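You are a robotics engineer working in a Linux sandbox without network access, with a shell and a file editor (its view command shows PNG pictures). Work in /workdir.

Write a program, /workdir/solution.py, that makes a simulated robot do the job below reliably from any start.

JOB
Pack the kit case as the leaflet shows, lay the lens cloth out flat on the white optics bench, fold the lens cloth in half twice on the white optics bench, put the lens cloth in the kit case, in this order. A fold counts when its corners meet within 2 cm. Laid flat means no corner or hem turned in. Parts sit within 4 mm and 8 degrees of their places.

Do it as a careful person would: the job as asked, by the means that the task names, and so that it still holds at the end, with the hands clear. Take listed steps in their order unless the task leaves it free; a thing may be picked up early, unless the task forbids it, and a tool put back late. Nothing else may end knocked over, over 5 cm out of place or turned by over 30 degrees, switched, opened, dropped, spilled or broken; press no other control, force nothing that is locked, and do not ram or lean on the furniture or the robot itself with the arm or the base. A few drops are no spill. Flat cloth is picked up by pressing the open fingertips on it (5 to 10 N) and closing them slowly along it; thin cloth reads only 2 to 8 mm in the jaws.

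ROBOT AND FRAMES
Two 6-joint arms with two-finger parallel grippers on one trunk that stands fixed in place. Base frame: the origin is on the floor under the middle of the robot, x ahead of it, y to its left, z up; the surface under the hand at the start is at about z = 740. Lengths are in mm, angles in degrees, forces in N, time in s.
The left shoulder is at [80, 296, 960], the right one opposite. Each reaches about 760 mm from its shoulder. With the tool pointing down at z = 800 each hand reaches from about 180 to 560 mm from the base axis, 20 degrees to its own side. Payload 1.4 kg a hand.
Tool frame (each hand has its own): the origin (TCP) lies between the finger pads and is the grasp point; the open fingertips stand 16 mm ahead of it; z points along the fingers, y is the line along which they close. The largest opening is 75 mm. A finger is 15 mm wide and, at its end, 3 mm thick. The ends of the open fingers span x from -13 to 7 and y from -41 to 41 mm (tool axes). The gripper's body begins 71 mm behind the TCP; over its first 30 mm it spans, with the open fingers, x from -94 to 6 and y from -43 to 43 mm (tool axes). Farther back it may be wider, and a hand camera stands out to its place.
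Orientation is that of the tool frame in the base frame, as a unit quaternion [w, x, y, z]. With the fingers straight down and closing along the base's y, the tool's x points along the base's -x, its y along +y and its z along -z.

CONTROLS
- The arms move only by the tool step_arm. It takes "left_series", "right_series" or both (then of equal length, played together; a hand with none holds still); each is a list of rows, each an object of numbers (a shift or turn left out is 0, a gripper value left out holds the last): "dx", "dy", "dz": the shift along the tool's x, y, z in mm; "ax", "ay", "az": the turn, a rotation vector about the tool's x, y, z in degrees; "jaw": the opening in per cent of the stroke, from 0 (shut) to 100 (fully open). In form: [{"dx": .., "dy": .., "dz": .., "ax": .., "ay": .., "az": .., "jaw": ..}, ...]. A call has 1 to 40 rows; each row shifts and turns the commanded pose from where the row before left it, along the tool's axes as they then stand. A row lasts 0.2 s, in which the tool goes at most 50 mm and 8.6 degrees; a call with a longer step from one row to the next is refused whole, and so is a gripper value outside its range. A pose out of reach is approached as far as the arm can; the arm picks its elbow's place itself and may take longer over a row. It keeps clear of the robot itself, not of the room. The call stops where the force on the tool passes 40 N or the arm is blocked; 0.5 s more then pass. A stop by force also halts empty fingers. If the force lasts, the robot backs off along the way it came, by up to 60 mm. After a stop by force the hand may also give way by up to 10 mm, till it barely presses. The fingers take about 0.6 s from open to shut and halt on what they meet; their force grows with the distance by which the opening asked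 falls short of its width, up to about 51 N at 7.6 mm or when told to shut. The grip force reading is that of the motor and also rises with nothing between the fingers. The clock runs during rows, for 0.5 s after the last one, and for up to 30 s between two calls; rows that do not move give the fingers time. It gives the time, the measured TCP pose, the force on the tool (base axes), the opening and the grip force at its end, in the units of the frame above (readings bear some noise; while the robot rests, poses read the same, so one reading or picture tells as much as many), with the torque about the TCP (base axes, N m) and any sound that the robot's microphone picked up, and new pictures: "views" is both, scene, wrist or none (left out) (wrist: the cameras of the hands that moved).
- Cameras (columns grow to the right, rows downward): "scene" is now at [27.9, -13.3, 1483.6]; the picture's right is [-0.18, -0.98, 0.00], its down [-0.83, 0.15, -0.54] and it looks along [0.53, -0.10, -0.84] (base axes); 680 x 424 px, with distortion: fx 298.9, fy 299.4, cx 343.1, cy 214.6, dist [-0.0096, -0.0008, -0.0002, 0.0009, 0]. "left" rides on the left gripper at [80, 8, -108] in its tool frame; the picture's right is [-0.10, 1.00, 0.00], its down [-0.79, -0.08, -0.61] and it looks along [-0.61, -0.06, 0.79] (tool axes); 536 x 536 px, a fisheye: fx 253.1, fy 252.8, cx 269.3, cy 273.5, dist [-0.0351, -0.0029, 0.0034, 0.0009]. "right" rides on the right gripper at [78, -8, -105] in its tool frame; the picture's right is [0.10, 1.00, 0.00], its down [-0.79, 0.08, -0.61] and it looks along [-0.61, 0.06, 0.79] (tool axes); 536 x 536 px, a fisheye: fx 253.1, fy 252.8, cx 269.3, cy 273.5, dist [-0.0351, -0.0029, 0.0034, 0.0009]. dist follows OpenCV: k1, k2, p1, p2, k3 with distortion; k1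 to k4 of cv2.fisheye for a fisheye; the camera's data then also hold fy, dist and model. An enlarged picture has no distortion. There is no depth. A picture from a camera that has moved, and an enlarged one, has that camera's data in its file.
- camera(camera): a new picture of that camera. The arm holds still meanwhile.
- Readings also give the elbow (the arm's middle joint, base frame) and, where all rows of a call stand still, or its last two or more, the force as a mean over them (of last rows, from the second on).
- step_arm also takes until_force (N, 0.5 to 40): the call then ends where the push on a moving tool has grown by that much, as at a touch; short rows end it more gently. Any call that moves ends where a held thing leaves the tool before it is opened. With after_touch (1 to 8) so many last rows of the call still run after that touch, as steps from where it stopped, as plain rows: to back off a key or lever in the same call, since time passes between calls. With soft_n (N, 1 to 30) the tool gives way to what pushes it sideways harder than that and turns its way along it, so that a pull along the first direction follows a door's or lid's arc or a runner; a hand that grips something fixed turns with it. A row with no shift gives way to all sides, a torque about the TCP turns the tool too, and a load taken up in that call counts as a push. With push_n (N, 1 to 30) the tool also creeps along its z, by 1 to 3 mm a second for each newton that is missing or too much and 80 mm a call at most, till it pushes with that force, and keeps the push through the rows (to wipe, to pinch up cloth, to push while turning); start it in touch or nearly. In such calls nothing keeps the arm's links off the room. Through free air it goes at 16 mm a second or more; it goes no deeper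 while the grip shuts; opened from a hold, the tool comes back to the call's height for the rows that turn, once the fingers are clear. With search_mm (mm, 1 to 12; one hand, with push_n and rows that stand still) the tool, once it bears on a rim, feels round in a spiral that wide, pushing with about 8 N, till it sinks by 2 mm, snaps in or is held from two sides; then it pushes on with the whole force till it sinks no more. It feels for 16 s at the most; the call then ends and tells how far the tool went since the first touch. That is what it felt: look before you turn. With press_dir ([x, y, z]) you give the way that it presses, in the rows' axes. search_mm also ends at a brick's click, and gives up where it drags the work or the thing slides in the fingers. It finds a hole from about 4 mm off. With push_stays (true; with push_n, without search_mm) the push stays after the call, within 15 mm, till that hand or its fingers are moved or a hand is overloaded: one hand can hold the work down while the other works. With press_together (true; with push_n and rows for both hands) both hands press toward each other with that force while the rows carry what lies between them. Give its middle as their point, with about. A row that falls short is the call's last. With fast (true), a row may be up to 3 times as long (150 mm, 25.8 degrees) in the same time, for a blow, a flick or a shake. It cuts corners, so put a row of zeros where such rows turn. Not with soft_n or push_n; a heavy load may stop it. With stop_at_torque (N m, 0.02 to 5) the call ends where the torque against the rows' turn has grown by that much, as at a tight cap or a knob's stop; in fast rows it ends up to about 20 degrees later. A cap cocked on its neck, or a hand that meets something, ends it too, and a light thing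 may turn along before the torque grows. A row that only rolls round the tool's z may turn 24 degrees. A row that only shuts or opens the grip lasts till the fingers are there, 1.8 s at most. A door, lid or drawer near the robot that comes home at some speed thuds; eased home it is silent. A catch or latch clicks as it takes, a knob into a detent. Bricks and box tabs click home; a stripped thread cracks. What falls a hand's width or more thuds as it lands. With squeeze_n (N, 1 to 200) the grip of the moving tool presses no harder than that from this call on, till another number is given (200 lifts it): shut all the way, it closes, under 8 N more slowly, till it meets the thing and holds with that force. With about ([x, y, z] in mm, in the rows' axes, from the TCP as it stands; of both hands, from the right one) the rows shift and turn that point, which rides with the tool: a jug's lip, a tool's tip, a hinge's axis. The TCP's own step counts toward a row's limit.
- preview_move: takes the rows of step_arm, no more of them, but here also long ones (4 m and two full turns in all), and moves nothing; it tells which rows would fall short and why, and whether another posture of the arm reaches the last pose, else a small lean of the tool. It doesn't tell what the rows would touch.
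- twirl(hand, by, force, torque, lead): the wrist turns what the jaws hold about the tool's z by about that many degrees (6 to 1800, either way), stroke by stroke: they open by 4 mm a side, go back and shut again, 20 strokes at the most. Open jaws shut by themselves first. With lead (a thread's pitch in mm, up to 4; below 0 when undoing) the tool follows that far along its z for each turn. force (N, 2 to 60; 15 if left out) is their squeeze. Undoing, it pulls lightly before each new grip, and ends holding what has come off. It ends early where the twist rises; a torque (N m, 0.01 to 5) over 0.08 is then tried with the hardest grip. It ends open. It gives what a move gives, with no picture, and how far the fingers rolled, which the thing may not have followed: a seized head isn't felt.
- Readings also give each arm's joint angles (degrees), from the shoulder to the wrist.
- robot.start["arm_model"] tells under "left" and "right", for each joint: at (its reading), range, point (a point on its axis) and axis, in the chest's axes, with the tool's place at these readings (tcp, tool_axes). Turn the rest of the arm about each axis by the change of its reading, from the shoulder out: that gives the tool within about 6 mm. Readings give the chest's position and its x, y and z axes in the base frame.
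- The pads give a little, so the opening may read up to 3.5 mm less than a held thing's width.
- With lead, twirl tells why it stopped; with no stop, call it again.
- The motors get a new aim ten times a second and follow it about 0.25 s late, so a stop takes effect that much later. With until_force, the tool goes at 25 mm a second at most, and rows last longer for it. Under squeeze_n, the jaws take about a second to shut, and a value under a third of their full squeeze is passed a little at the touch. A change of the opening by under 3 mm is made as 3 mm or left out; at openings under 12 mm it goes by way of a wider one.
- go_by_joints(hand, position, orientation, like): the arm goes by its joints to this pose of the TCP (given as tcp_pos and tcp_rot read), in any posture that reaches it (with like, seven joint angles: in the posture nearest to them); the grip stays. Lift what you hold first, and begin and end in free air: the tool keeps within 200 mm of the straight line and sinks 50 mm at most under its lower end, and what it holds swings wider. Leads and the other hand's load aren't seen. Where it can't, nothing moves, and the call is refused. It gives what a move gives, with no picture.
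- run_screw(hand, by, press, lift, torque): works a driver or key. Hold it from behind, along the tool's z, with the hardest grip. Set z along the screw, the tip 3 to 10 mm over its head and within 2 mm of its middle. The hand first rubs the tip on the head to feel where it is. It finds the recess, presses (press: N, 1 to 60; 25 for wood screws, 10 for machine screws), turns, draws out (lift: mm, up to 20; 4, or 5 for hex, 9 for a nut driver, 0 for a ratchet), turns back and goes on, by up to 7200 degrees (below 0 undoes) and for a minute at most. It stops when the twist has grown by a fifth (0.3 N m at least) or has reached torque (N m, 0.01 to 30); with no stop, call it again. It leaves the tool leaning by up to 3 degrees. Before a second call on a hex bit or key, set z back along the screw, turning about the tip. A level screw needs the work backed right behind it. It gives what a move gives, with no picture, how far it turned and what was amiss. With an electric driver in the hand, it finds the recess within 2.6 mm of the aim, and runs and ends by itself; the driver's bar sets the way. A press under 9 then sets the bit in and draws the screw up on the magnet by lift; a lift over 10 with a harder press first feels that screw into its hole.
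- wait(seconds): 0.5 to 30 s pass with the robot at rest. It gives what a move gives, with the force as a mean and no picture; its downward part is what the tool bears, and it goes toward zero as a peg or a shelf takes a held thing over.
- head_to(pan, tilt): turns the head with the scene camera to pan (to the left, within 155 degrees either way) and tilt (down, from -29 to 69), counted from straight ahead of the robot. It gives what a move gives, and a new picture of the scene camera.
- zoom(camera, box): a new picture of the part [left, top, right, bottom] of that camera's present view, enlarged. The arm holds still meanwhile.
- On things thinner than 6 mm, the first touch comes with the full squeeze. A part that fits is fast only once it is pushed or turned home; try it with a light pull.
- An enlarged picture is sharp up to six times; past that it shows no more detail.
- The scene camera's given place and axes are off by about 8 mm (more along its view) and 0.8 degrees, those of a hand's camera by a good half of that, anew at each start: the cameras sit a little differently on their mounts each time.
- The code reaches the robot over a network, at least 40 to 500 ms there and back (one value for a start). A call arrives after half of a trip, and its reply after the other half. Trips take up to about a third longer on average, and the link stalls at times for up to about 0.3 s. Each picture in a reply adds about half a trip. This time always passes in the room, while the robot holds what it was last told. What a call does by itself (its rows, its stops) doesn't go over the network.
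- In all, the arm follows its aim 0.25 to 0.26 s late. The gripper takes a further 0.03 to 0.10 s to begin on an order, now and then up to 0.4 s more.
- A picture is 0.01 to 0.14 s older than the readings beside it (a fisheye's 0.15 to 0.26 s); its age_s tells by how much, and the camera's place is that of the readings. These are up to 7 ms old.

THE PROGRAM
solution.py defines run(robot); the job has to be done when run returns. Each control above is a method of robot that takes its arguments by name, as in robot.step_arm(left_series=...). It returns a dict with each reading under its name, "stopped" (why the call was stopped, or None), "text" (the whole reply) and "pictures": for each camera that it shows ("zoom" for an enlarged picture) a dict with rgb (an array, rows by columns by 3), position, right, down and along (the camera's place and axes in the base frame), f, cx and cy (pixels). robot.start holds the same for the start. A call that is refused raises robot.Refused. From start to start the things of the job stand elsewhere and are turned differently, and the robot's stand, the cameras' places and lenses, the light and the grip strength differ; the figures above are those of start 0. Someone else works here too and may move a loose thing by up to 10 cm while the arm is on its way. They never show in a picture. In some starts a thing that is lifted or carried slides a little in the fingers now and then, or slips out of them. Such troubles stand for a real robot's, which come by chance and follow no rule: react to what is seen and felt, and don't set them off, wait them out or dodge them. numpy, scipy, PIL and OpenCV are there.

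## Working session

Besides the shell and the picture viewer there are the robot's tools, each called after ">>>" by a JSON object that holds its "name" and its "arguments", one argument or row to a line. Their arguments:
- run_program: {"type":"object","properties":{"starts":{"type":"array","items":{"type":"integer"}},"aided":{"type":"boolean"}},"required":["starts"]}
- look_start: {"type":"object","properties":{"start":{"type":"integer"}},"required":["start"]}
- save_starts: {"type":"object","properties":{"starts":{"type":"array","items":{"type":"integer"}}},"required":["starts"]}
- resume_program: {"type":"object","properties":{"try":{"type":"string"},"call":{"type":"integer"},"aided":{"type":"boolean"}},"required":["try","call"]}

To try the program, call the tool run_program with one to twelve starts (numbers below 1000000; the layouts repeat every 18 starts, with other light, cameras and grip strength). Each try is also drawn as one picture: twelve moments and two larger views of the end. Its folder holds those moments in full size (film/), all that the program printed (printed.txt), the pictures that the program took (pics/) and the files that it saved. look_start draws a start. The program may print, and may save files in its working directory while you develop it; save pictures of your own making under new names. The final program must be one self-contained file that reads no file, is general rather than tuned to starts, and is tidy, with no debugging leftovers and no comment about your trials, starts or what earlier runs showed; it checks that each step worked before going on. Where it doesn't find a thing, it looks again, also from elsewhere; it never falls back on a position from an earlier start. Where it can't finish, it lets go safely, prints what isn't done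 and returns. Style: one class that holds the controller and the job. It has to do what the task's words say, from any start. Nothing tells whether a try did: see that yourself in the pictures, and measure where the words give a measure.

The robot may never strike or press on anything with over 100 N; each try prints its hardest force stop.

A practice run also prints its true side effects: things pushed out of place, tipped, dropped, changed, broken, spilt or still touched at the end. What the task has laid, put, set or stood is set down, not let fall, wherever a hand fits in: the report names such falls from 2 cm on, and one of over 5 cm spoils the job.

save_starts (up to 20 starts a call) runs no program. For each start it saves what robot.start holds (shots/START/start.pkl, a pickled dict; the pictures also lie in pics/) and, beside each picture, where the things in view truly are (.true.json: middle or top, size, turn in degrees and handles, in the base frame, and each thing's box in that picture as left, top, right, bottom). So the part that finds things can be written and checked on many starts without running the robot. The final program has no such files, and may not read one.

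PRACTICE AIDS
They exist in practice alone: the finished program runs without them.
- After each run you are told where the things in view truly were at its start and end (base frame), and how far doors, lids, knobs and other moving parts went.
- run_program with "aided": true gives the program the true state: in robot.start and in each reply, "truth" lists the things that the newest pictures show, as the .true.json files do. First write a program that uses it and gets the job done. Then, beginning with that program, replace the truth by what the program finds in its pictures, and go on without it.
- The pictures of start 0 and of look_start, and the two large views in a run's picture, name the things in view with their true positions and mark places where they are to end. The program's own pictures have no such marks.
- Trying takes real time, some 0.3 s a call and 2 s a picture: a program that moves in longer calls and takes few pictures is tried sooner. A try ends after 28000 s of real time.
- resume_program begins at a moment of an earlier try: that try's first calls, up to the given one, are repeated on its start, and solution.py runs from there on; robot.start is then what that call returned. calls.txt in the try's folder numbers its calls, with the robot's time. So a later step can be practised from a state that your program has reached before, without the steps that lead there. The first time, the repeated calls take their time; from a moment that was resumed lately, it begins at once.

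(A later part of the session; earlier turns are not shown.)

View /workdir/dev/m.png

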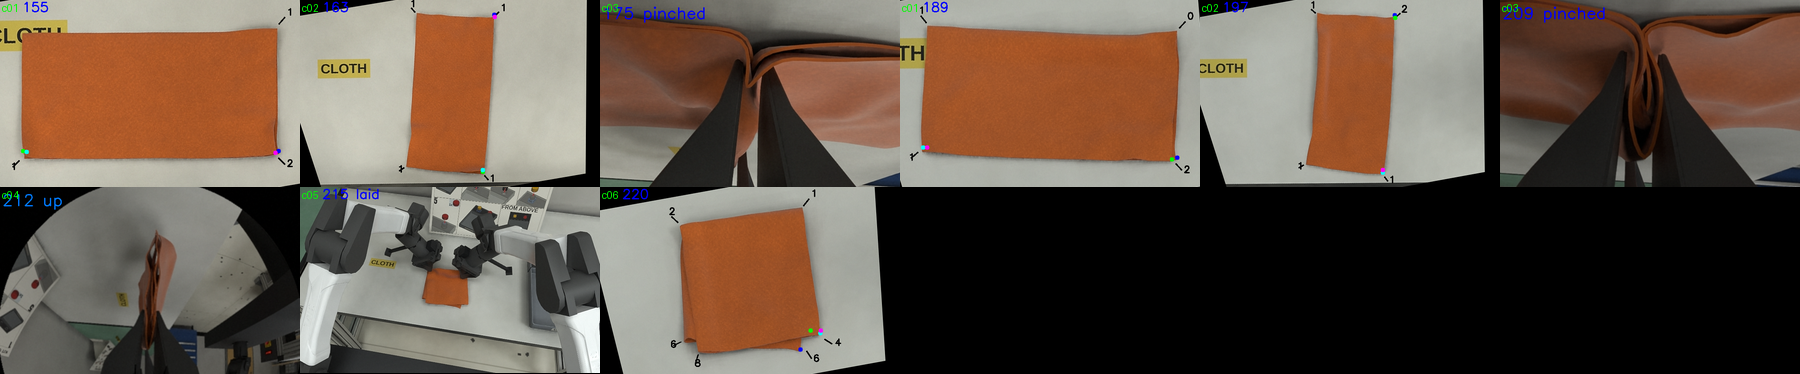

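```bash
cd /workdir; wc -l src/*.py; cat src/00_head.py src/10_core.py src/20_motion.py
```

```text
  295 src/00_head.py
  376 src/10_core.py
  142 src/20_motion.py
  119 src/30_find.py
  242 src/40_pack.py
  113 src/50_see_cloth.py
  121 src/60_cloth.py
  108 src/70_spread.py
  102 src/80_fold.py
   42 src/90_run.py
 1660 total
"""Packs the vision kit, then spreads the lens cloth, folds it twice and stows it in the case.

The arms' readings are off by degrees, so one Kalman filter holds the errors of arms and cameras
together with the poses of all things. It is fed with outlines seen in the pictures.
Lengths are in mm and angles in degrees, joint angles in radians. Poses are 4 x 4 matrices.
"""
import functools
import itertools
from collections import namedtuple

import cv2
import numpy as np
from scipy import ndimage

BENCH = 740.0
SIDE = {"left": 1, "right": -1}
OTHER = {"left": "right", "right": "left"}
UP = np.array([0.0, 0.0, 1.0])


def unit(v):
    v = np.asarray(v, float)
    return v / (np.linalg.norm(v, axis=-1, keepdims=True) + 1e-12)


def length(v):
    return np.linalg.norm(v, axis=-1)


def heading(v):
    return np.degrees(np.arctan2(v[1], v[0]))


def toward(angle):
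    return np.array([np.cos(np.radians(angle)), np.sin(np.radians(angle)), 0.0])


def wrap(angle, period=360.0):
    return (angle + period / 2) % period - period / 2


def crossing(a, along_a, b, along_b):
    """Where two level lines meet."""
    return a + along_a * np.cross(b - a, along_b)[2] / (np.cross(along_a, along_b)[2] + 1e-9)


def line_through(points):
    """A point on, and the direction of, the level line that fits these points best."""
    dx, dy, x, y = cv2.fitLine(points[:, :2].astype(np.float32), cv2.DIST_L1, 0, 0.01, 0.01).ravel()
    return np.array([x, y, points[0, 2]]), np.array([dx, dy, 0.0])


def stretch(loop, first, last):
    """The points of a closed outline from one index on to another."""
    return np.roll(loop, -first, 0)[:max((last - first) % len(loop), 8)]


def at_height(point, z):
    return np.array([point[0], point[1], z], float)


def turn(vector):
    return cv2.Rodrigues(np.radians(np.asarray(vector, float)))[0]


def turn_vector(matrix):
    return np.degrees(cv2.Rodrigues(np.ascontiguousarray(matrix))[0].ravel())


def frame(position=(0, 0, 0), axes=None):
    pose = np.eye(4)
    pose[:3, 3] = position
    if axes is not None:
        pose[:3, :3] = axes
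    return pose


def nudge(six):
    return frame(six[:3], turn(six[3:]))


def inverse(pose):
    return frame(-pose[:3, 3] @ pose[:3, :3], pose[:3, :3].T)


def apply(pose, points):
    return np.asarray(points, float) @ pose[:3, :3].T + pose[:3, 3]


def shifted(pose, shift):
    return frame(pose[:3, 3] + shift, pose[:3, :3])


def gap(start, end):
    """The shift and the turn, in base axes, that lead from one pose to another."""
    return end[:3, 3] - start[:3, 3], turn_vector(end[:3, :3] @ start[:3, :3].T)


def blend(start, end, share):
    shift, twist = gap(start, end)
    return frame(start[:3, 3] + share * shift, turn(share * twist) @ start[:3, :3])


def tool_axes(yaw, tilt=0.0, roll=0.0):
    """Fingers down; tilt swings their tips toward the heading yaw, roll to the left of it."""
    return turn(UP * yaw) @ turn([roll, 0, 0]) @ turn([0, 180 - tilt, 0])


def ring(radius, z):
    angles = np.linspace(0, 2 * np.pi, 32, endpoint=False)
    return np.c_[radius * np.cos(angles), radius * np.sin(angles), np.full(32, z)]


def box(xs, ys, zs):
    return np.array(list(itertools.product(xs, ys, zs)), float)


def filled(piece):
    """Points all over a convex piece."""
    pairs = np.array(list(itertools.combinations(piece, 2)))
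    return np.concatenate([piece] + [share * pairs[:, 0] + (1 - share) * pairs[:, 1] for share in (0.25, 0.5, 0.75)])


def outside_box(points, low, high):
    """How far points lie outside of a box; below 0 they are inside."""
    beyond = np.maximum(np.asarray(low) - points, points - np.asarray(high))
    return length(beyond.clip(0)) + beyond.max(-1).clip(max=0)


# Things are unions of convex pieces. Their origin is the middle of the underside.
SHAPES = {
    "case": [box((-148, 148), (-110, 110), (0, 34))],
    "camera": [box((-14.4, 14.4), (-14.4, 14.4), (0, 37.9)), np.r_[ring(13.7, 38), ring(13.7, 50)]],
    "lens": [np.r_[ring(16.6, 0), ring(17.05, 30), ring(17.05, 44), ring(14.2, 50)]],
    "dust cap": [np.r_[ring(17.1, 0), ring(17.1, 15), ring(16.1, 16)]],
    "lens cap": [np.r_[ring(18, 0), ring(18, 15), ring(17, 16)]],
}
# The straight stretches of the case's rim: middle of the outer edge, heading outward, half length.
CASE_RIM = [((148, 0), 0, 106), ((110, 110), 90, 34), ((110, -110), -90, 34), ((-38, 109.7), 90, 98),
            ((-38, -109.7), -90, 98), ((-147.7, 0), 180, 98), ((71.7, 0), 0, 98)]
PARTS = ("camera", "lens", "dust cap", "lens cap")
CAPS = {"dust cap": "camera", "lens cap": "lens"}
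HEIGHT = {name: max(piece[:, 2].max() for piece in pieces) for name, pieces in SHAPES.items()}
# Where each part belongs: on which thing, and where in that thing's frame.
SEATS = {"camera": ("case", (108, 53.5, 4)), "lens": ("case", (108, -53.5, 4)),
         "dust cap": ("camera", (0, 0, 46)), "lens cap": ("lens", (0, 0, 44))}
DEPTH = {"camera": 24, "lens": 24, "dust cap": 4, "lens cap": 6}
TRAY = (-38, 0, 4)
FOAM = 28.0
CLOTH = 290.0
INSET = ((16, 16), (16, 30))
DEEP = (24, 30)
ARC = ((135, -20), (95, 8), (67, -4), (40, -7), (18, -2))
PULL = (13, 10)
ROLL = (3.5, 4.5, 6)
TRIES = 1
WIDTH = {"camera": 29, "lens": 34, "dust cap": 34, "lens cap": 36}
HUES = {"lens cap": (0, 11), "cloth": (21, 9), "dust cap": (46, 12), "camera": (220, 18)}

# Coarse brightness patterns in cells of 30 mm: the leaflet's print and the case amid the bench.
LEAFLET_PRINT = ("88888888888889 89869968977985 97799999999988 84477585489678 75686556567557 "
                 "78768778777668 88878435883369 86786443884469 64674447884468 65578768875578")
CASE_PRINT = "999999999 " + "911111119 " * 3 + "933333339 " * 7 + "777777777 999999999"
LEAFLET_SLOPE = np.array([0.454, 0, 0.891])

# The gripper in its tool frame; a finger's y counts from its pad outward.
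FINGER_END = np.r_[box((-5.5, 5.5), (0.2, 2), (16,)), box((-8, 7), (0.2, 2.5), (14,)),
                   box((-31,), (1.1, 6.9), (-9,)), box((7,), (0.2, 6.9), (-9,))]
FINGER_ROOT = np.r_[box((-33, 8), (-1, 8), (-8,)), box((-94, 8), (-1, 35), (-70,))]
GRIPPER = [box((-96, 10), (-50, 50), (-105, -68)), box((-80, -10), (-34, 34), (-200, -100))]
TIP = np.array([0.0, 0.0, 16.0])
SHOULDER = np.array([60.0, 300.0, 960.0])
LINKS = (264.0, 252.3, 74.0)
WRIST_TO_TCP = np.array([44.5, 0.0, 166.2])
STIFFNESS = np.array([80e3, 80e3, 80e3, 10e3, 10e3, 10e3])  # N mm per radian
MID_POSTURE = np.array([0.0, 0.5, 1.2, 0.9, 0.0, 0.0])


def joints(hand, pose):
    """Joint angles for a tool pose: yaw, three pitches, wrist swing and roll."""
    x, z = pose[:3, 0], pose[:3, 2]
    wrist = apply(pose, -WRIST_TO_TCP) - SHOULDER * [1, SIDE[hand], 1]
    yaw = np.arctan2(wrist[1], wrist[0])
    out = np.array([np.cos(yaw), np.sin(yaw), 0])
    across = np.array([-out[1], out[0], 0])
    last = np.arctan2(z @ out, z[2]) % (2 * np.pi)
    reach, rise = wrist @ out - 20 - LINKS[2] * np.sin(last), wrist[2] - LINKS[2] * np.cos(last)
    upper, fore = LINKS[:2]
    elbow = np.arccos(np.clip((reach ** 2 + rise ** 2 - upper ** 2 - fore ** 2) / (2 * upper * fore), -1, 1))
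    lift = np.arctan2(reach, rise) - np.arctan2(fore * np.sin(elbow), upper + fore * np.cos(elbow))
    unrolled = np.cos(last) * out - np.sin(last) * UP
    roll = np.arctan2(-unrolled @ pose[:3, 1], unrolled @ x)
    return np.array([yaw, lift, elbow, last - lift - elbow, np.arcsin(np.clip(z @ across, -1, 1)), roll])


def chain(hand, q):
    """The tool pose for these joint angles, and a point and the axis of each joint."""
    out = np.array([np.cos(q[0]), np.sin(q[0]), 0])
    across = np.array([-out[1], out[0], 0])
    points = [SHOULDER * [1, SIDE[hand], 1]]
    points.append(points[0] + 20 * out)
    for pitch, link in zip(np.cumsum(q[1:4]), LINKS):
        along = np.sin(pitch) * out + np.cos(pitch) * UP
        points.append(points[-1] + link * along)
    x = np.cos(pitch) * out - np.sin(pitch) * UP
    y, z = np.cos(q[4]) * across - np.sin(q[4]) * along, np.cos(q[4]) * along + np.sin(q[4]) * across
    axes = np.array([np.cos(q[5]) * x + np.sin(q[5]) * y, np.cos(q[5]) * y - np.sin(q[5]) * x, z]).T
    pose = frame(points[-1] + axes @ WRIST_TO_TCP, axes)
    return pose, np.array(points + points[-1:]), np.array([UP, across, across, across, -x, z])


def slack(hand, pose):
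    """How many degrees the tightest joint is from its limit in this pose, or the wrist from the trunk."""
    q = np.degrees(joints(hand, pose))
    off_trunk = max(apply(pose, -WRIST_TO_TCP)[0] - 238, pose[2, 3] - 940) / 2
    return min(q[2] - 18, 152 - q[2], q[1] + 60, 86 - abs(q[3]), 80 - abs(q[4]), 115 - abs(q[5]), off_trunk)


def to_pixels(view, points):
    """Projects points that are given in the camera's own frame."""
    x, y, z = np.moveaxis(points, -1, 0)
    k = view.get("dist", (0, 0, 0, 0))
    radius = np.hypot(x, y) + 1e-9
    if view.get("model") == "fisheye":
        t = np.minimum(np.arctan2(radius, z), 1.6)
        scale = t * (1 + k[0] * t ** 2 + k[1] * t ** 4 + k[2] * t ** 6 + k[3] * t ** 8) / radius
    else:
        t = np.minimum(radius / np.maximum(z, 1e-3), 2.0)
        scale = t * (1 + k[0] * t ** 2 + k[1] * t ** 4) / radius
    return np.stack([view["cx"] - 0.5 + view["f"] * x * scale,
                     view["cy"] - 0.5 + view.get("fy", view["f"]) * y * scale], -1)


def to_rays(view, pixels):
    """Unit rays through pixels, in the camera's own frame."""
    pixels = np.asarray(pixels, float)
    x = (pixels[..., 0] + 0.5 - view["cx"]) / view["f"]
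    y = (pixels[..., 1] + 0.5 - view["cy"]) / view.get("fy", view["f"])
    fisheye = view.get("model") == "fisheye"
    k = view.get("dist", (0, 0, 0, 0))
    t = radius = np.hypot(x, y) + 1e-9
    for _ in range(6):
        t = radius / (1 + k[0] * t ** 2 + k[1] * t ** 4 + fisheye * (k[2] * t ** 6 + k[3] * t ** 8))
    angle = t if fisheye else np.arctan(t)
    return np.stack([x / radius * np.sin(angle), y / radius * np.sin(angle), np.cos(angle)], -1)


def in_picture(view, pixels, margin=4):
    size = np.array(view["rgb"].shape[1::-1])
    inside = ((pixels > margin) & (pixels < size - 1 - margin)).all(-1)
    if view.get("model") == "fisheye":
        inside &= length(pixels - [view["cx"], view["cy"]]) < size[0] / 2 - 6 - margin
    return inside


def sample(image, pixels, order=1):
    return ndimage.map_coordinates(image, [pixels[..., 1], pixels[..., 0]], order=order, mode="nearest")


def blur(image, sigma):
    return cv2.GaussianBlur(np.asarray(image, np.float32), (0, 0), sigma)


def disc(radius):
    return cv2.getStructuringElement(cv2.MORPH_ELLIPSE, (2 * int(radius) + 1,) * 2)


def coloured(view, name):
    """Which pixels have the colour of this thing."""
    if "hsv" not in view:
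        view["hsv"] = cv2.split(cv2.cvtColor(blur(view["rgb"] / 255.0, 0.6), cv2.COLOR_RGB2HSV))
    hue, saturation, value = view["hsv"]
    if name in HUES:
        return (np.abs(wrap(hue - HUES[name][0])) < HUES[name][1]) & (saturation > 0.42) & (value > 0.1)
    white = np.percentile(value[::4, ::4], 85)
    return value < 0.36 * white if name == "lens" else (value > 0.6 * white) & (saturation < 0.27)


def grid(xs, ys, z=BENCH):
    return np.stack(np.meshgrid(xs, ys, [z], indexing="ij"), -1)[:, :, 0].astype(float)


def silhouette(corners):
    """The corners of a convex piece that lie on its outline as seen from the origin, in order."""
    axis = unit(unit(corners).mean(0))
    right = unit(np.cross([0.01, 1, 0.02], axis))
    flat = np.c_[corners @ right, corners @ np.cross(axis, right)] / np.maximum(corners @ axis, 1)[:, None]
    return cv2.convexHull((1000 * flat).astype(np.float32), returnPoints=False)[:, 0]


def beyond_outline(rim, rays):
    """The angle (radians) by which rays pass outside of an outline; below 0 they hit the piece."""
    return -(rays @ unit(np.cross(rim, np.roll(rim, -1, 0))).T).min(-1)


Corner = namedtuple("Corner", "tip out flaw")
Sheet = namedtuple("Sheet", "far_left near_left near_right far_right")
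# The inner finger comes down on the cloth at the spot, the outer one a span from it toward the heading out.
Pinch = namedtuple("Pinch", "spot out yaw span least_tilt roll")


class Setback(Exception):
    """A step did not work out and has to be begun again."""


class KitPacker:
    def __init__(self, robot):
        self.robot = robot
        self.reply = robot.start
        self.random = np.random.default_rng(0)
        self.mean, self.cov, self.slots = np.zeros(0), np.zeros((0, 0)), {}
        self.things, self.clicked = {}, set()
        self.leaflet = self.front_edge = self.at_work = None
        self.folds, self.lays, self.crease = -1, 0, 180
        self.aim = {hand: self.read_pose(hand) for hand in SIDE}
        self.aim_known = {hand: True for hand in SIDE}
        self.posture = {hand: joints(hand, self.aim[hand]) for hand in SIDE}
        self.scene = self.view(robot.start, "scene")
        self.reset("scene mount", [6, 6, 10, 0.6, 0.6, 0.6])
        for hand in SIDE:
            self.reset(hand + " mount", [3, 3, 5, 0.4, 0.4, 0.4])
            self.reset(hand + " zero", [1.5, 1.5, 2.5, 2.5, 2.5, 1.5])
            self.reset(hand + " gain", [0.6, 1, 1, 1, 0.6, 0.3])
            self.reset(hand + " base", [10, 6, 5, 0.4, 0.8, 0.2])
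            self.reset(hand + " play", self.PLAY)

    # ------------------------------------------------------------------ calls and pictures

    def call(self, control, **arguments):
        reply = getattr(self.robot, control)(**arguments)
        if "left_tcp_pos" in reply:
            self.reply = reply
            for hand in SIDE:
                posture = joints(hand, self.read_pose(hand))
                self.forget_play(hand, length(posture - self.posture[hand]))
                self.posture[hand] = posture
        return reply

    def read_pose(self, hand):
        w, *xyz = self.reply[hand + "_tcp_rot"]
        angle = 2 * np.degrees(np.arctan2(length(xyz), w))
        return frame(self.reply[hand + "_tcp_pos"], turn(unit(xyz) * angle))

    def opening(self, hand):
        return self.reply[hand + "_opening"]

    @staticmethod
    def view(reply, camera, key=None):
        return dict(reply["pictures"][key or camera], camera=camera)

    def picture(self, camera):
        return self.view(self.call("camera", camera=camera), camera)

    def face(self, point):
        way = np.asarray(point) - [0, 0, self.scene["position"][2]]
        tilt = np.clip(np.degrees(np.arctan2(-way[2], length(way[:2]) - 30)), 0, 66)
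        self.scene = self.view(self.call("head_to", pan=float(heading(way)), tilt=float(tilt)), "scene")

    def close_up(self, points):
        """An enlarged picture of the scene camera that just holds these points."""
        if not in_picture(self.scene, self.project(self.scene, points), 12).all():
< truncated lines 374-566 >
...t | (kind != "dark") & (apply(self.pose(name, mean), points)[:, 2] > BENCH + FOAM)
                elif other != index:
                    free &= apart
            columns.append((np.full(free.sum(), names.index(name)), points[free], along[free], kind[free]))
        return [np.concatenate(column) for column in zip(*columns)]

    @staticmethod
    def shades(view):
        """For each kind of edge an image that rises outward across it, or peaks on it if it is a ridge."""
        if "shades" not in view:
            light = blur((view["rgb"] / 255.0) ** 2.2, 0.7)
            light /= np.percentile(light[::4, ::4], 90, axis=(0, 1)).astype(np.float32) + 1e-3
            red, _, blue = cv2.split(light)
            view["shades"] = {"dark": light.min(2), "ridge": np.sqrt(light.min(2) + 0.01), "warm": blue - red,
                              "blue": 2 * blur(np.sqrt(red + 0.05) - np.sqrt(blue + 0.05), 0.7)}
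        return view["shades"]

    def find_edges(self, view, pixels, normals, kind, reach):
        """How far along each normal the nearest strong edge of its kind lies, and whether there is one."""
        steps = np.arange(-reach.max() - 4, reach.max() + 4.1, 0.5)
        track = pixels[:, None] + normals[:, None] * steps[:, None]
        profile = np.zeros(track.shape[:2])
        for key, image in self.shades(view).items():
            profile[kind == key] = sample(image, track[kind == key])
        inner, middle, outer = profile[:, :-12], profile[:, 6:-6], profile[:, 12:]
        strength = profile[:, 8:-4] - profile[:, 4:-8]
        strength = np.where(kind[:, None] == "ridge", 1.5 * (middle - np.maximum(inner, outer)), strength)
        steps = steps[6:-6]
        near = np.exp(-0.5 * (steps / (1.3 * reach[:, None])) ** 2) * (np.abs(steps) <= reach[:, None])
        best, rows = np.clip(np.argmax(strength * near, 1), 1, len(steps) - 2), np.arange(len(pixels))
        before, peak, after = (strength[rows, best + i] for i in (-1, 0, 1))
        fraction = np.clip(0.25 * (before - after) / np.minimum(before - 2 * peak + after, -1e-6), -0.5, 0.5)
        clear = (kind != "dark") | (outer[rows, best] > 1.5 * inner[rows, best])
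        return steps[best] + fraction, clear & (peak > 0.04)

    def match(self, view, names, terms, start, reaches):
        """Pulls the outlines onto the picture's edges, searching less widely each round."""
        def relatives(mean):
            from_base = inverse(self.eye(view, mean))
            return np.array([(from_base @ self.pose(name, mean))[:3] for name in names])

        def moved(step):
            mean = self.mean.copy()
            mean[terms] += step
            return mean

        prior = self.cov[np.ix_(terms, terms)]
        stiffness = np.linalg.inv(prior + 1e-9 * np.eye(len(terms)))
        step = start
        slopes = np.array([relatives(moved(step + 0.01 * e)) for e in np.eye(len(terms))])
        slopes = (slopes - relatives(moved(step))) / 0.01
        for number, widest in enumerate(reaches):
            if number % 2 == 0:
                owner, places, tangents, kind = self.outline(view, names, moved(step))
                if len(owner) < 6:
                    return None
                places = np.c_[places, np.ones(len(owner))]
                shifts = np.einsum("tnij,nj->nit", slopes[:, owner], places)
            relative = relatives(moved(step))[owner]
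            seen = np.einsum("nij,nj->ni", relative, places)
            pixels = to_pixels(view, seen)
            lens = np.stack([to_pixels(view, seen + 0.01 * e) - pixels for e in np.eye(3)], -1) / 0.01
            normals = unit(np.einsum("nij,njk,nk->ni", lens, relative[:, :, :3], tangents))[:, ::-1] * [1, -1]
            flow = lens @ shifts
            jacobian = np.einsum("ni,nit->nt", normals, flow)
            noise = np.hypot(0.5, 0.45 * view["f"] / length(seen))
            spread = np.sqrt(((jacobian @ prior) * jacobian).sum(1))
            reach = np.minimum(3 * spread, widest) + 2.5 * noise
            offset, found = self.find_edges(view, pixels, normals, kind, reach)
            for _ in range(4):
                weight = found / (1 + (offset / (0.4 * reach)) ** 2) ** 2 / (0.7 * reach) ** 2
                information = jacobian.T @ (jacobian * weight[:, None])
                change = np.linalg.solve(information + stiffness, jacobian.T @ (weight * offset) - stiffness @ step)
                step, offset = step + change, offset - jacobian @ change
        hit = found & (np.abs(offset) < 1.3 * noise)
        counts = {name: (int(hit[owner == i].sum()), int((owner == i).sum())) for i, name in enumerate(names)}
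        return dict(step=step, information=information, counts=counts, pixels=pixels, normals=normals, flow=flow,
                    kind=kind, score=hit.sum() - 0.3 * (~hit).sum() - 0.3 * step @ stiffness @ step)

    def likely_starts(self, view, terms, fit, count):
        """Draws from the filter's doubt the steps that lay the outlines best on the blurred picture."""
        values, vectors = np.linalg.eigh(self.cov[np.ix_(terms, terms)])
        steps = 1.2 * (self.random.normal(size=(3000, len(terms))) * np.sqrt(np.maximum(values, 0))) @ vectors.T
        pixels = fit["pixels"][::2] + np.einsum("nit,st->sni", fit["flow"][::2], steps)
        across = 5 * fit["normals"][::2]
        image = blur(self.shades(view)["dark"], 4)
        score = np.clip(sample(image, pixels + across, 0) - sample(image, pixels - across, 0), -0.1, 0.3).sum(1)
        return steps[np.argsort(-score)[:count]]

    def observe(self, view, names=None, starts=0):
        """Fits the outlines of things to a picture and updates the filter.

        Returns for each thing in view the share of its outline that was found. Things that do not
        fit are left out of the update. With starts, that many other first guesses are tried too.
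        """
        own = [view["camera"]] if view["camera"] in SIDE else []
        names = list(self.things if names is None else names)
        names += [hand for hand in own if self.reply[hand + "_grip_force"] < 5]
        shares = {}
        while names:
            terms = set(self.slots[view["camera"] + " mount"])
            terms = sorted(terms.union(*(self.terms(name) for name in names + own)))
            guesses = [np.zeros(len(terms))]
            if starts:
                first = self.match(view, names, terms, guesses[0], (0,))
                guesses += list(self.likely_starts(view, terms, first, starts)) if first else []
            fits = [self.match(view, names, terms, guess, (14, 10, 6, 3, 1, 0, 0)) for guess in guesses]
            fit = max(filter(None, fits), key=lambda f: f["score"], default=None)
            if fit is None:
                break
            shares.update({name: hits / count for name, (hits, count) in fit["counts"].items() if count >= 8})
            wrong = [name for name in names if shares.get(name, 1) < 0.45]
            if not wrong:
                self.absorb(terms, fit["step"], fit["information"])
                break
            names = [name for name in names if name not in wrong]
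        return shares


    # ------------------------------------------------------------------ motion

    def command_for(self, hand, target):
        """The pose to ask of an arm so that its tool truly gets to the target."""
        pose = target
        for _ in range(4):
            posture = joints(hand, pose)
            pose = chain(hand, posture)[0] @ inverse(self.true_pose(hand, posture, self.mean)) @ target
        return pose

    def leeway(self, hand, target):
        return slack(hand, self.command_for(hand, target))

    def first_in_reach(self, hand, poses, margin):
        return next((pose for pose in poses if slack(hand, pose) > -19 and self.leeway(hand, pose) > margin), None)

    def leaning(self, hand, pose, margin=0):
        """The pose, leant about the fingertips as far as the reach or the trunk makes needful."""
        tip = apply(pose, TIP)
        way = tip - SHOULDER * [1, SIDE[hand], 1]
        across = toward(90 if tip[0] < 260 and length(way[:2]) < 420 else heading(way) - 90)
        leant = (frame(tip, turn(lean * across) @ pose[:3, :3]) @ frame(-TIP) for lean in range(0, 91, 3))
        reached = self.first_in_reach(hand, leant, margin)
        return pose if reached is None else reached

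    def clearance(self, points, ignore=()):
        """The least distance from these points to the leaflet and to the things on the bench."""
        sheet = self.leaflet @ frame(axes=turn([0, np.degrees(np.arcsin(LEAFLET_SLOPE[0])), 0]))
        gaps = [outside_box(apply(inverse(sheet), points), (-4, -216, -100), (200, 216, 304))]
        for name in set(self.things) - set(ignore):
            local = apply(inverse(self.pose(name)), points)
            if name == "case":
                hollow = outside_box(local - TRAY, (-103, -103, -200), (103, 103, 900))
                gaps.append(np.maximum(outside_box(local, *SHAPES[name][0][[0, -1]]), -hollow))
            else:
                gaps.append(outside_box(np.c_[length(local[:, :2]), local[:, 2]], (-19, -9), (19, HEIGHT[name])))
        return np.min(gaps)

    def over_tray(self, points, margin=0):
        return np.abs(apply(inverse(self.pose("case")), points) - TRAY)[..., :2].max() < 107 + margin

    def ground(self, point):
        """The place under a point on the bench or on the tray's floor."""
        return at_height(point, BENCH + TRAY[2] * self.over_tray(point))

    def hand_points(self, hand, opening):
        """Points all over a hand, in its tool frame."""
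        fingers = [(FINGER_END + [0, opening / 2, 0]) * [1, side, 1] for side in (1, -1)]
        return np.concatenate([filled(piece) for piece in fingers + self.hand_bulk(hand, opening)])

    def move(self, paths, pace=40, relative=False, **options):
        """Leads hands through lists of true poses.

        With relative, each arm keeps its present lag behind its command, so that small steps come true.
        """
        ways = {}
        for hand, path in paths.items():
            lag, twist = gap(self.read_pose(hand), self.aim[hand]) if relative else np.zeros((2, 3))
            commands = [self.command_for(hand, self.leaning(hand, pose)) for pose in path]
            ways[hand] = [frame(c[:3, 3] + lag, turn(twist) @ c[:3, :3]) for c in commands]
        return self.follow(ways, pace, **options)

    def follow(self, commands, pace, jaw=None, rest=0, **options):
        """Goes through lists of commanded poses; pace is the longest row, jaw the opening in mm."""
        ways = {hand: [self.aim[hand], *way] for hand, way in commands.items()}
        legs = np.array([[length(np.array(gap(a, b))) for a, b in zip(way, way[1:])] for way in ways.values()])
        counts = np.ceil((legs / [pace, 8]).max((0, 2)) + 1e-6).astype(int)
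        steps = {hand: [blend(a, b, (i + 1) / n) for a, b, n in zip(way, way[1:], counts) for i in range(n)]
                 + way[-1:] * rest for hand, way in ways.items()}
        for first in range(0, counts.sum() + rest, 40):
            batch = {hand: poses[first:first + 40] for hand, poses in steps.items()}
            reply = self.play(batch, [] if jaw is None else [jaw], **options)
            if reply["stopped"]:
                break
        return reply

    def play(self, steps, openings, **options):
        """Sends one call's rows and keeps track of the commanded poses."""
        series = {}
        for hand, poses in steps.items():
            poses.insert(0, self.aim[hand])
            changes = [inverse(a) @ b for a, b in zip(poses, poses[1:])]
            rows = [np.r_[change[:3, 3], turn_vector(change[:3, :3])].round(4).tolist() for change in changes]
            series[hand + "_series"] = [dict(zip(("dx", "dy", "dz", "ax", "ay", "az"), row)) for row in rows]
            for row, opening in zip(series[hand + "_series"], openings):
                row["jaw"] = float(opening / 0.75)
        reply = self.call("step_arm", **series, **options)
        if any("out of reach" in key for key in reply):
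            reply["stopped"] = reply["stopped"] or "out of reach"
        for hand, poses in steps.items():
            read = self.read_pose(hand)
            if "now the measured one" in (reply["stopped"] or ""):
                self.aim[hand], self.aim_known[hand] = read, False
            elif reply["stopped"] or "push_n" in options:
                nearest = min(poses, key=lambda pose: length(np.array(gap(pose, read))) @ [1, 2])
                self.aim[hand], self.aim_known[hand] = frame(read[:3, 3], nearest[:3, :3]), False
            else:
                self.aim[hand] = poses[-1]
        return reply

    def go(self, hand, *poses, **options):
        return self.move({hand: poses}, **options)

    def travel(self, paths, **options):
        """A move that ends in free air, where the readings tell what the arms have been commanded."""
        reply = self.move(paths, **options)
        if reply["stopped"]:
            raise Setback("the move was stopped: " + reply["stopped"])
        for hand in paths:
            if not self.aim_known[hand]:
                self.aim[hand], self.aim_known[hand] = self.read_pose(hand), True
        return reply

    def loaded(self, hand, command, point, force):
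        """The command under which the soft arm stays in a pose while it exerts a force at a point of its tool."""
        posture = joints(hand, command)
        _, pivots, axes = chain(hand, posture)
        return chain(hand, posture + np.cross(axes, apply(command, point) - pivots) @ force / STIFFNESS)[0]

    def press(self, poses, point, forces, **options):
        """Hands press straight down with one force after the other; point is where, in the tool frame."""
        steps = {hand: [self.loaded(hand, self.command_for(hand, pose), point, -force * UP) for force in forces]
                 for hand, pose in poses.items()}
        return self.follow(steps, 10, **options)

    def grip(self, hands, *openings, **options):
        rows = [{"jaw": opening / 0.75} for opening in openings]
        return self.call("step_arm", **{hand + "_series": rows for hand in hands}, **options)

    def rise(self, hands, height, **options):
        """Lifts hands straight up, to this height of the TCP at the least."""
        return self.travel({hand: [shifted(self.pose(hand), UP * max(0, height - self.place(hand)[2]))]
                            for hand in hands}, **options)

    def park(self, hands, **options):
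        """Takes hands out of the scene camera's sight."""
        spots = {hand: frame([250, 520 * SIDE[hand], 980], tool_axes(30 * SIDE[hand])) for hand in hands}
        paths = {hand: [shifted(self.pose(hand), UP * max(0, 870 - self.place(hand)[2])), spot]
                 for hand, spot in spots.items() if length(spot[:3, 3] - self.place(hand)) > 50}
        if paths:
            self.travel(paths, pace=48, **options)
```

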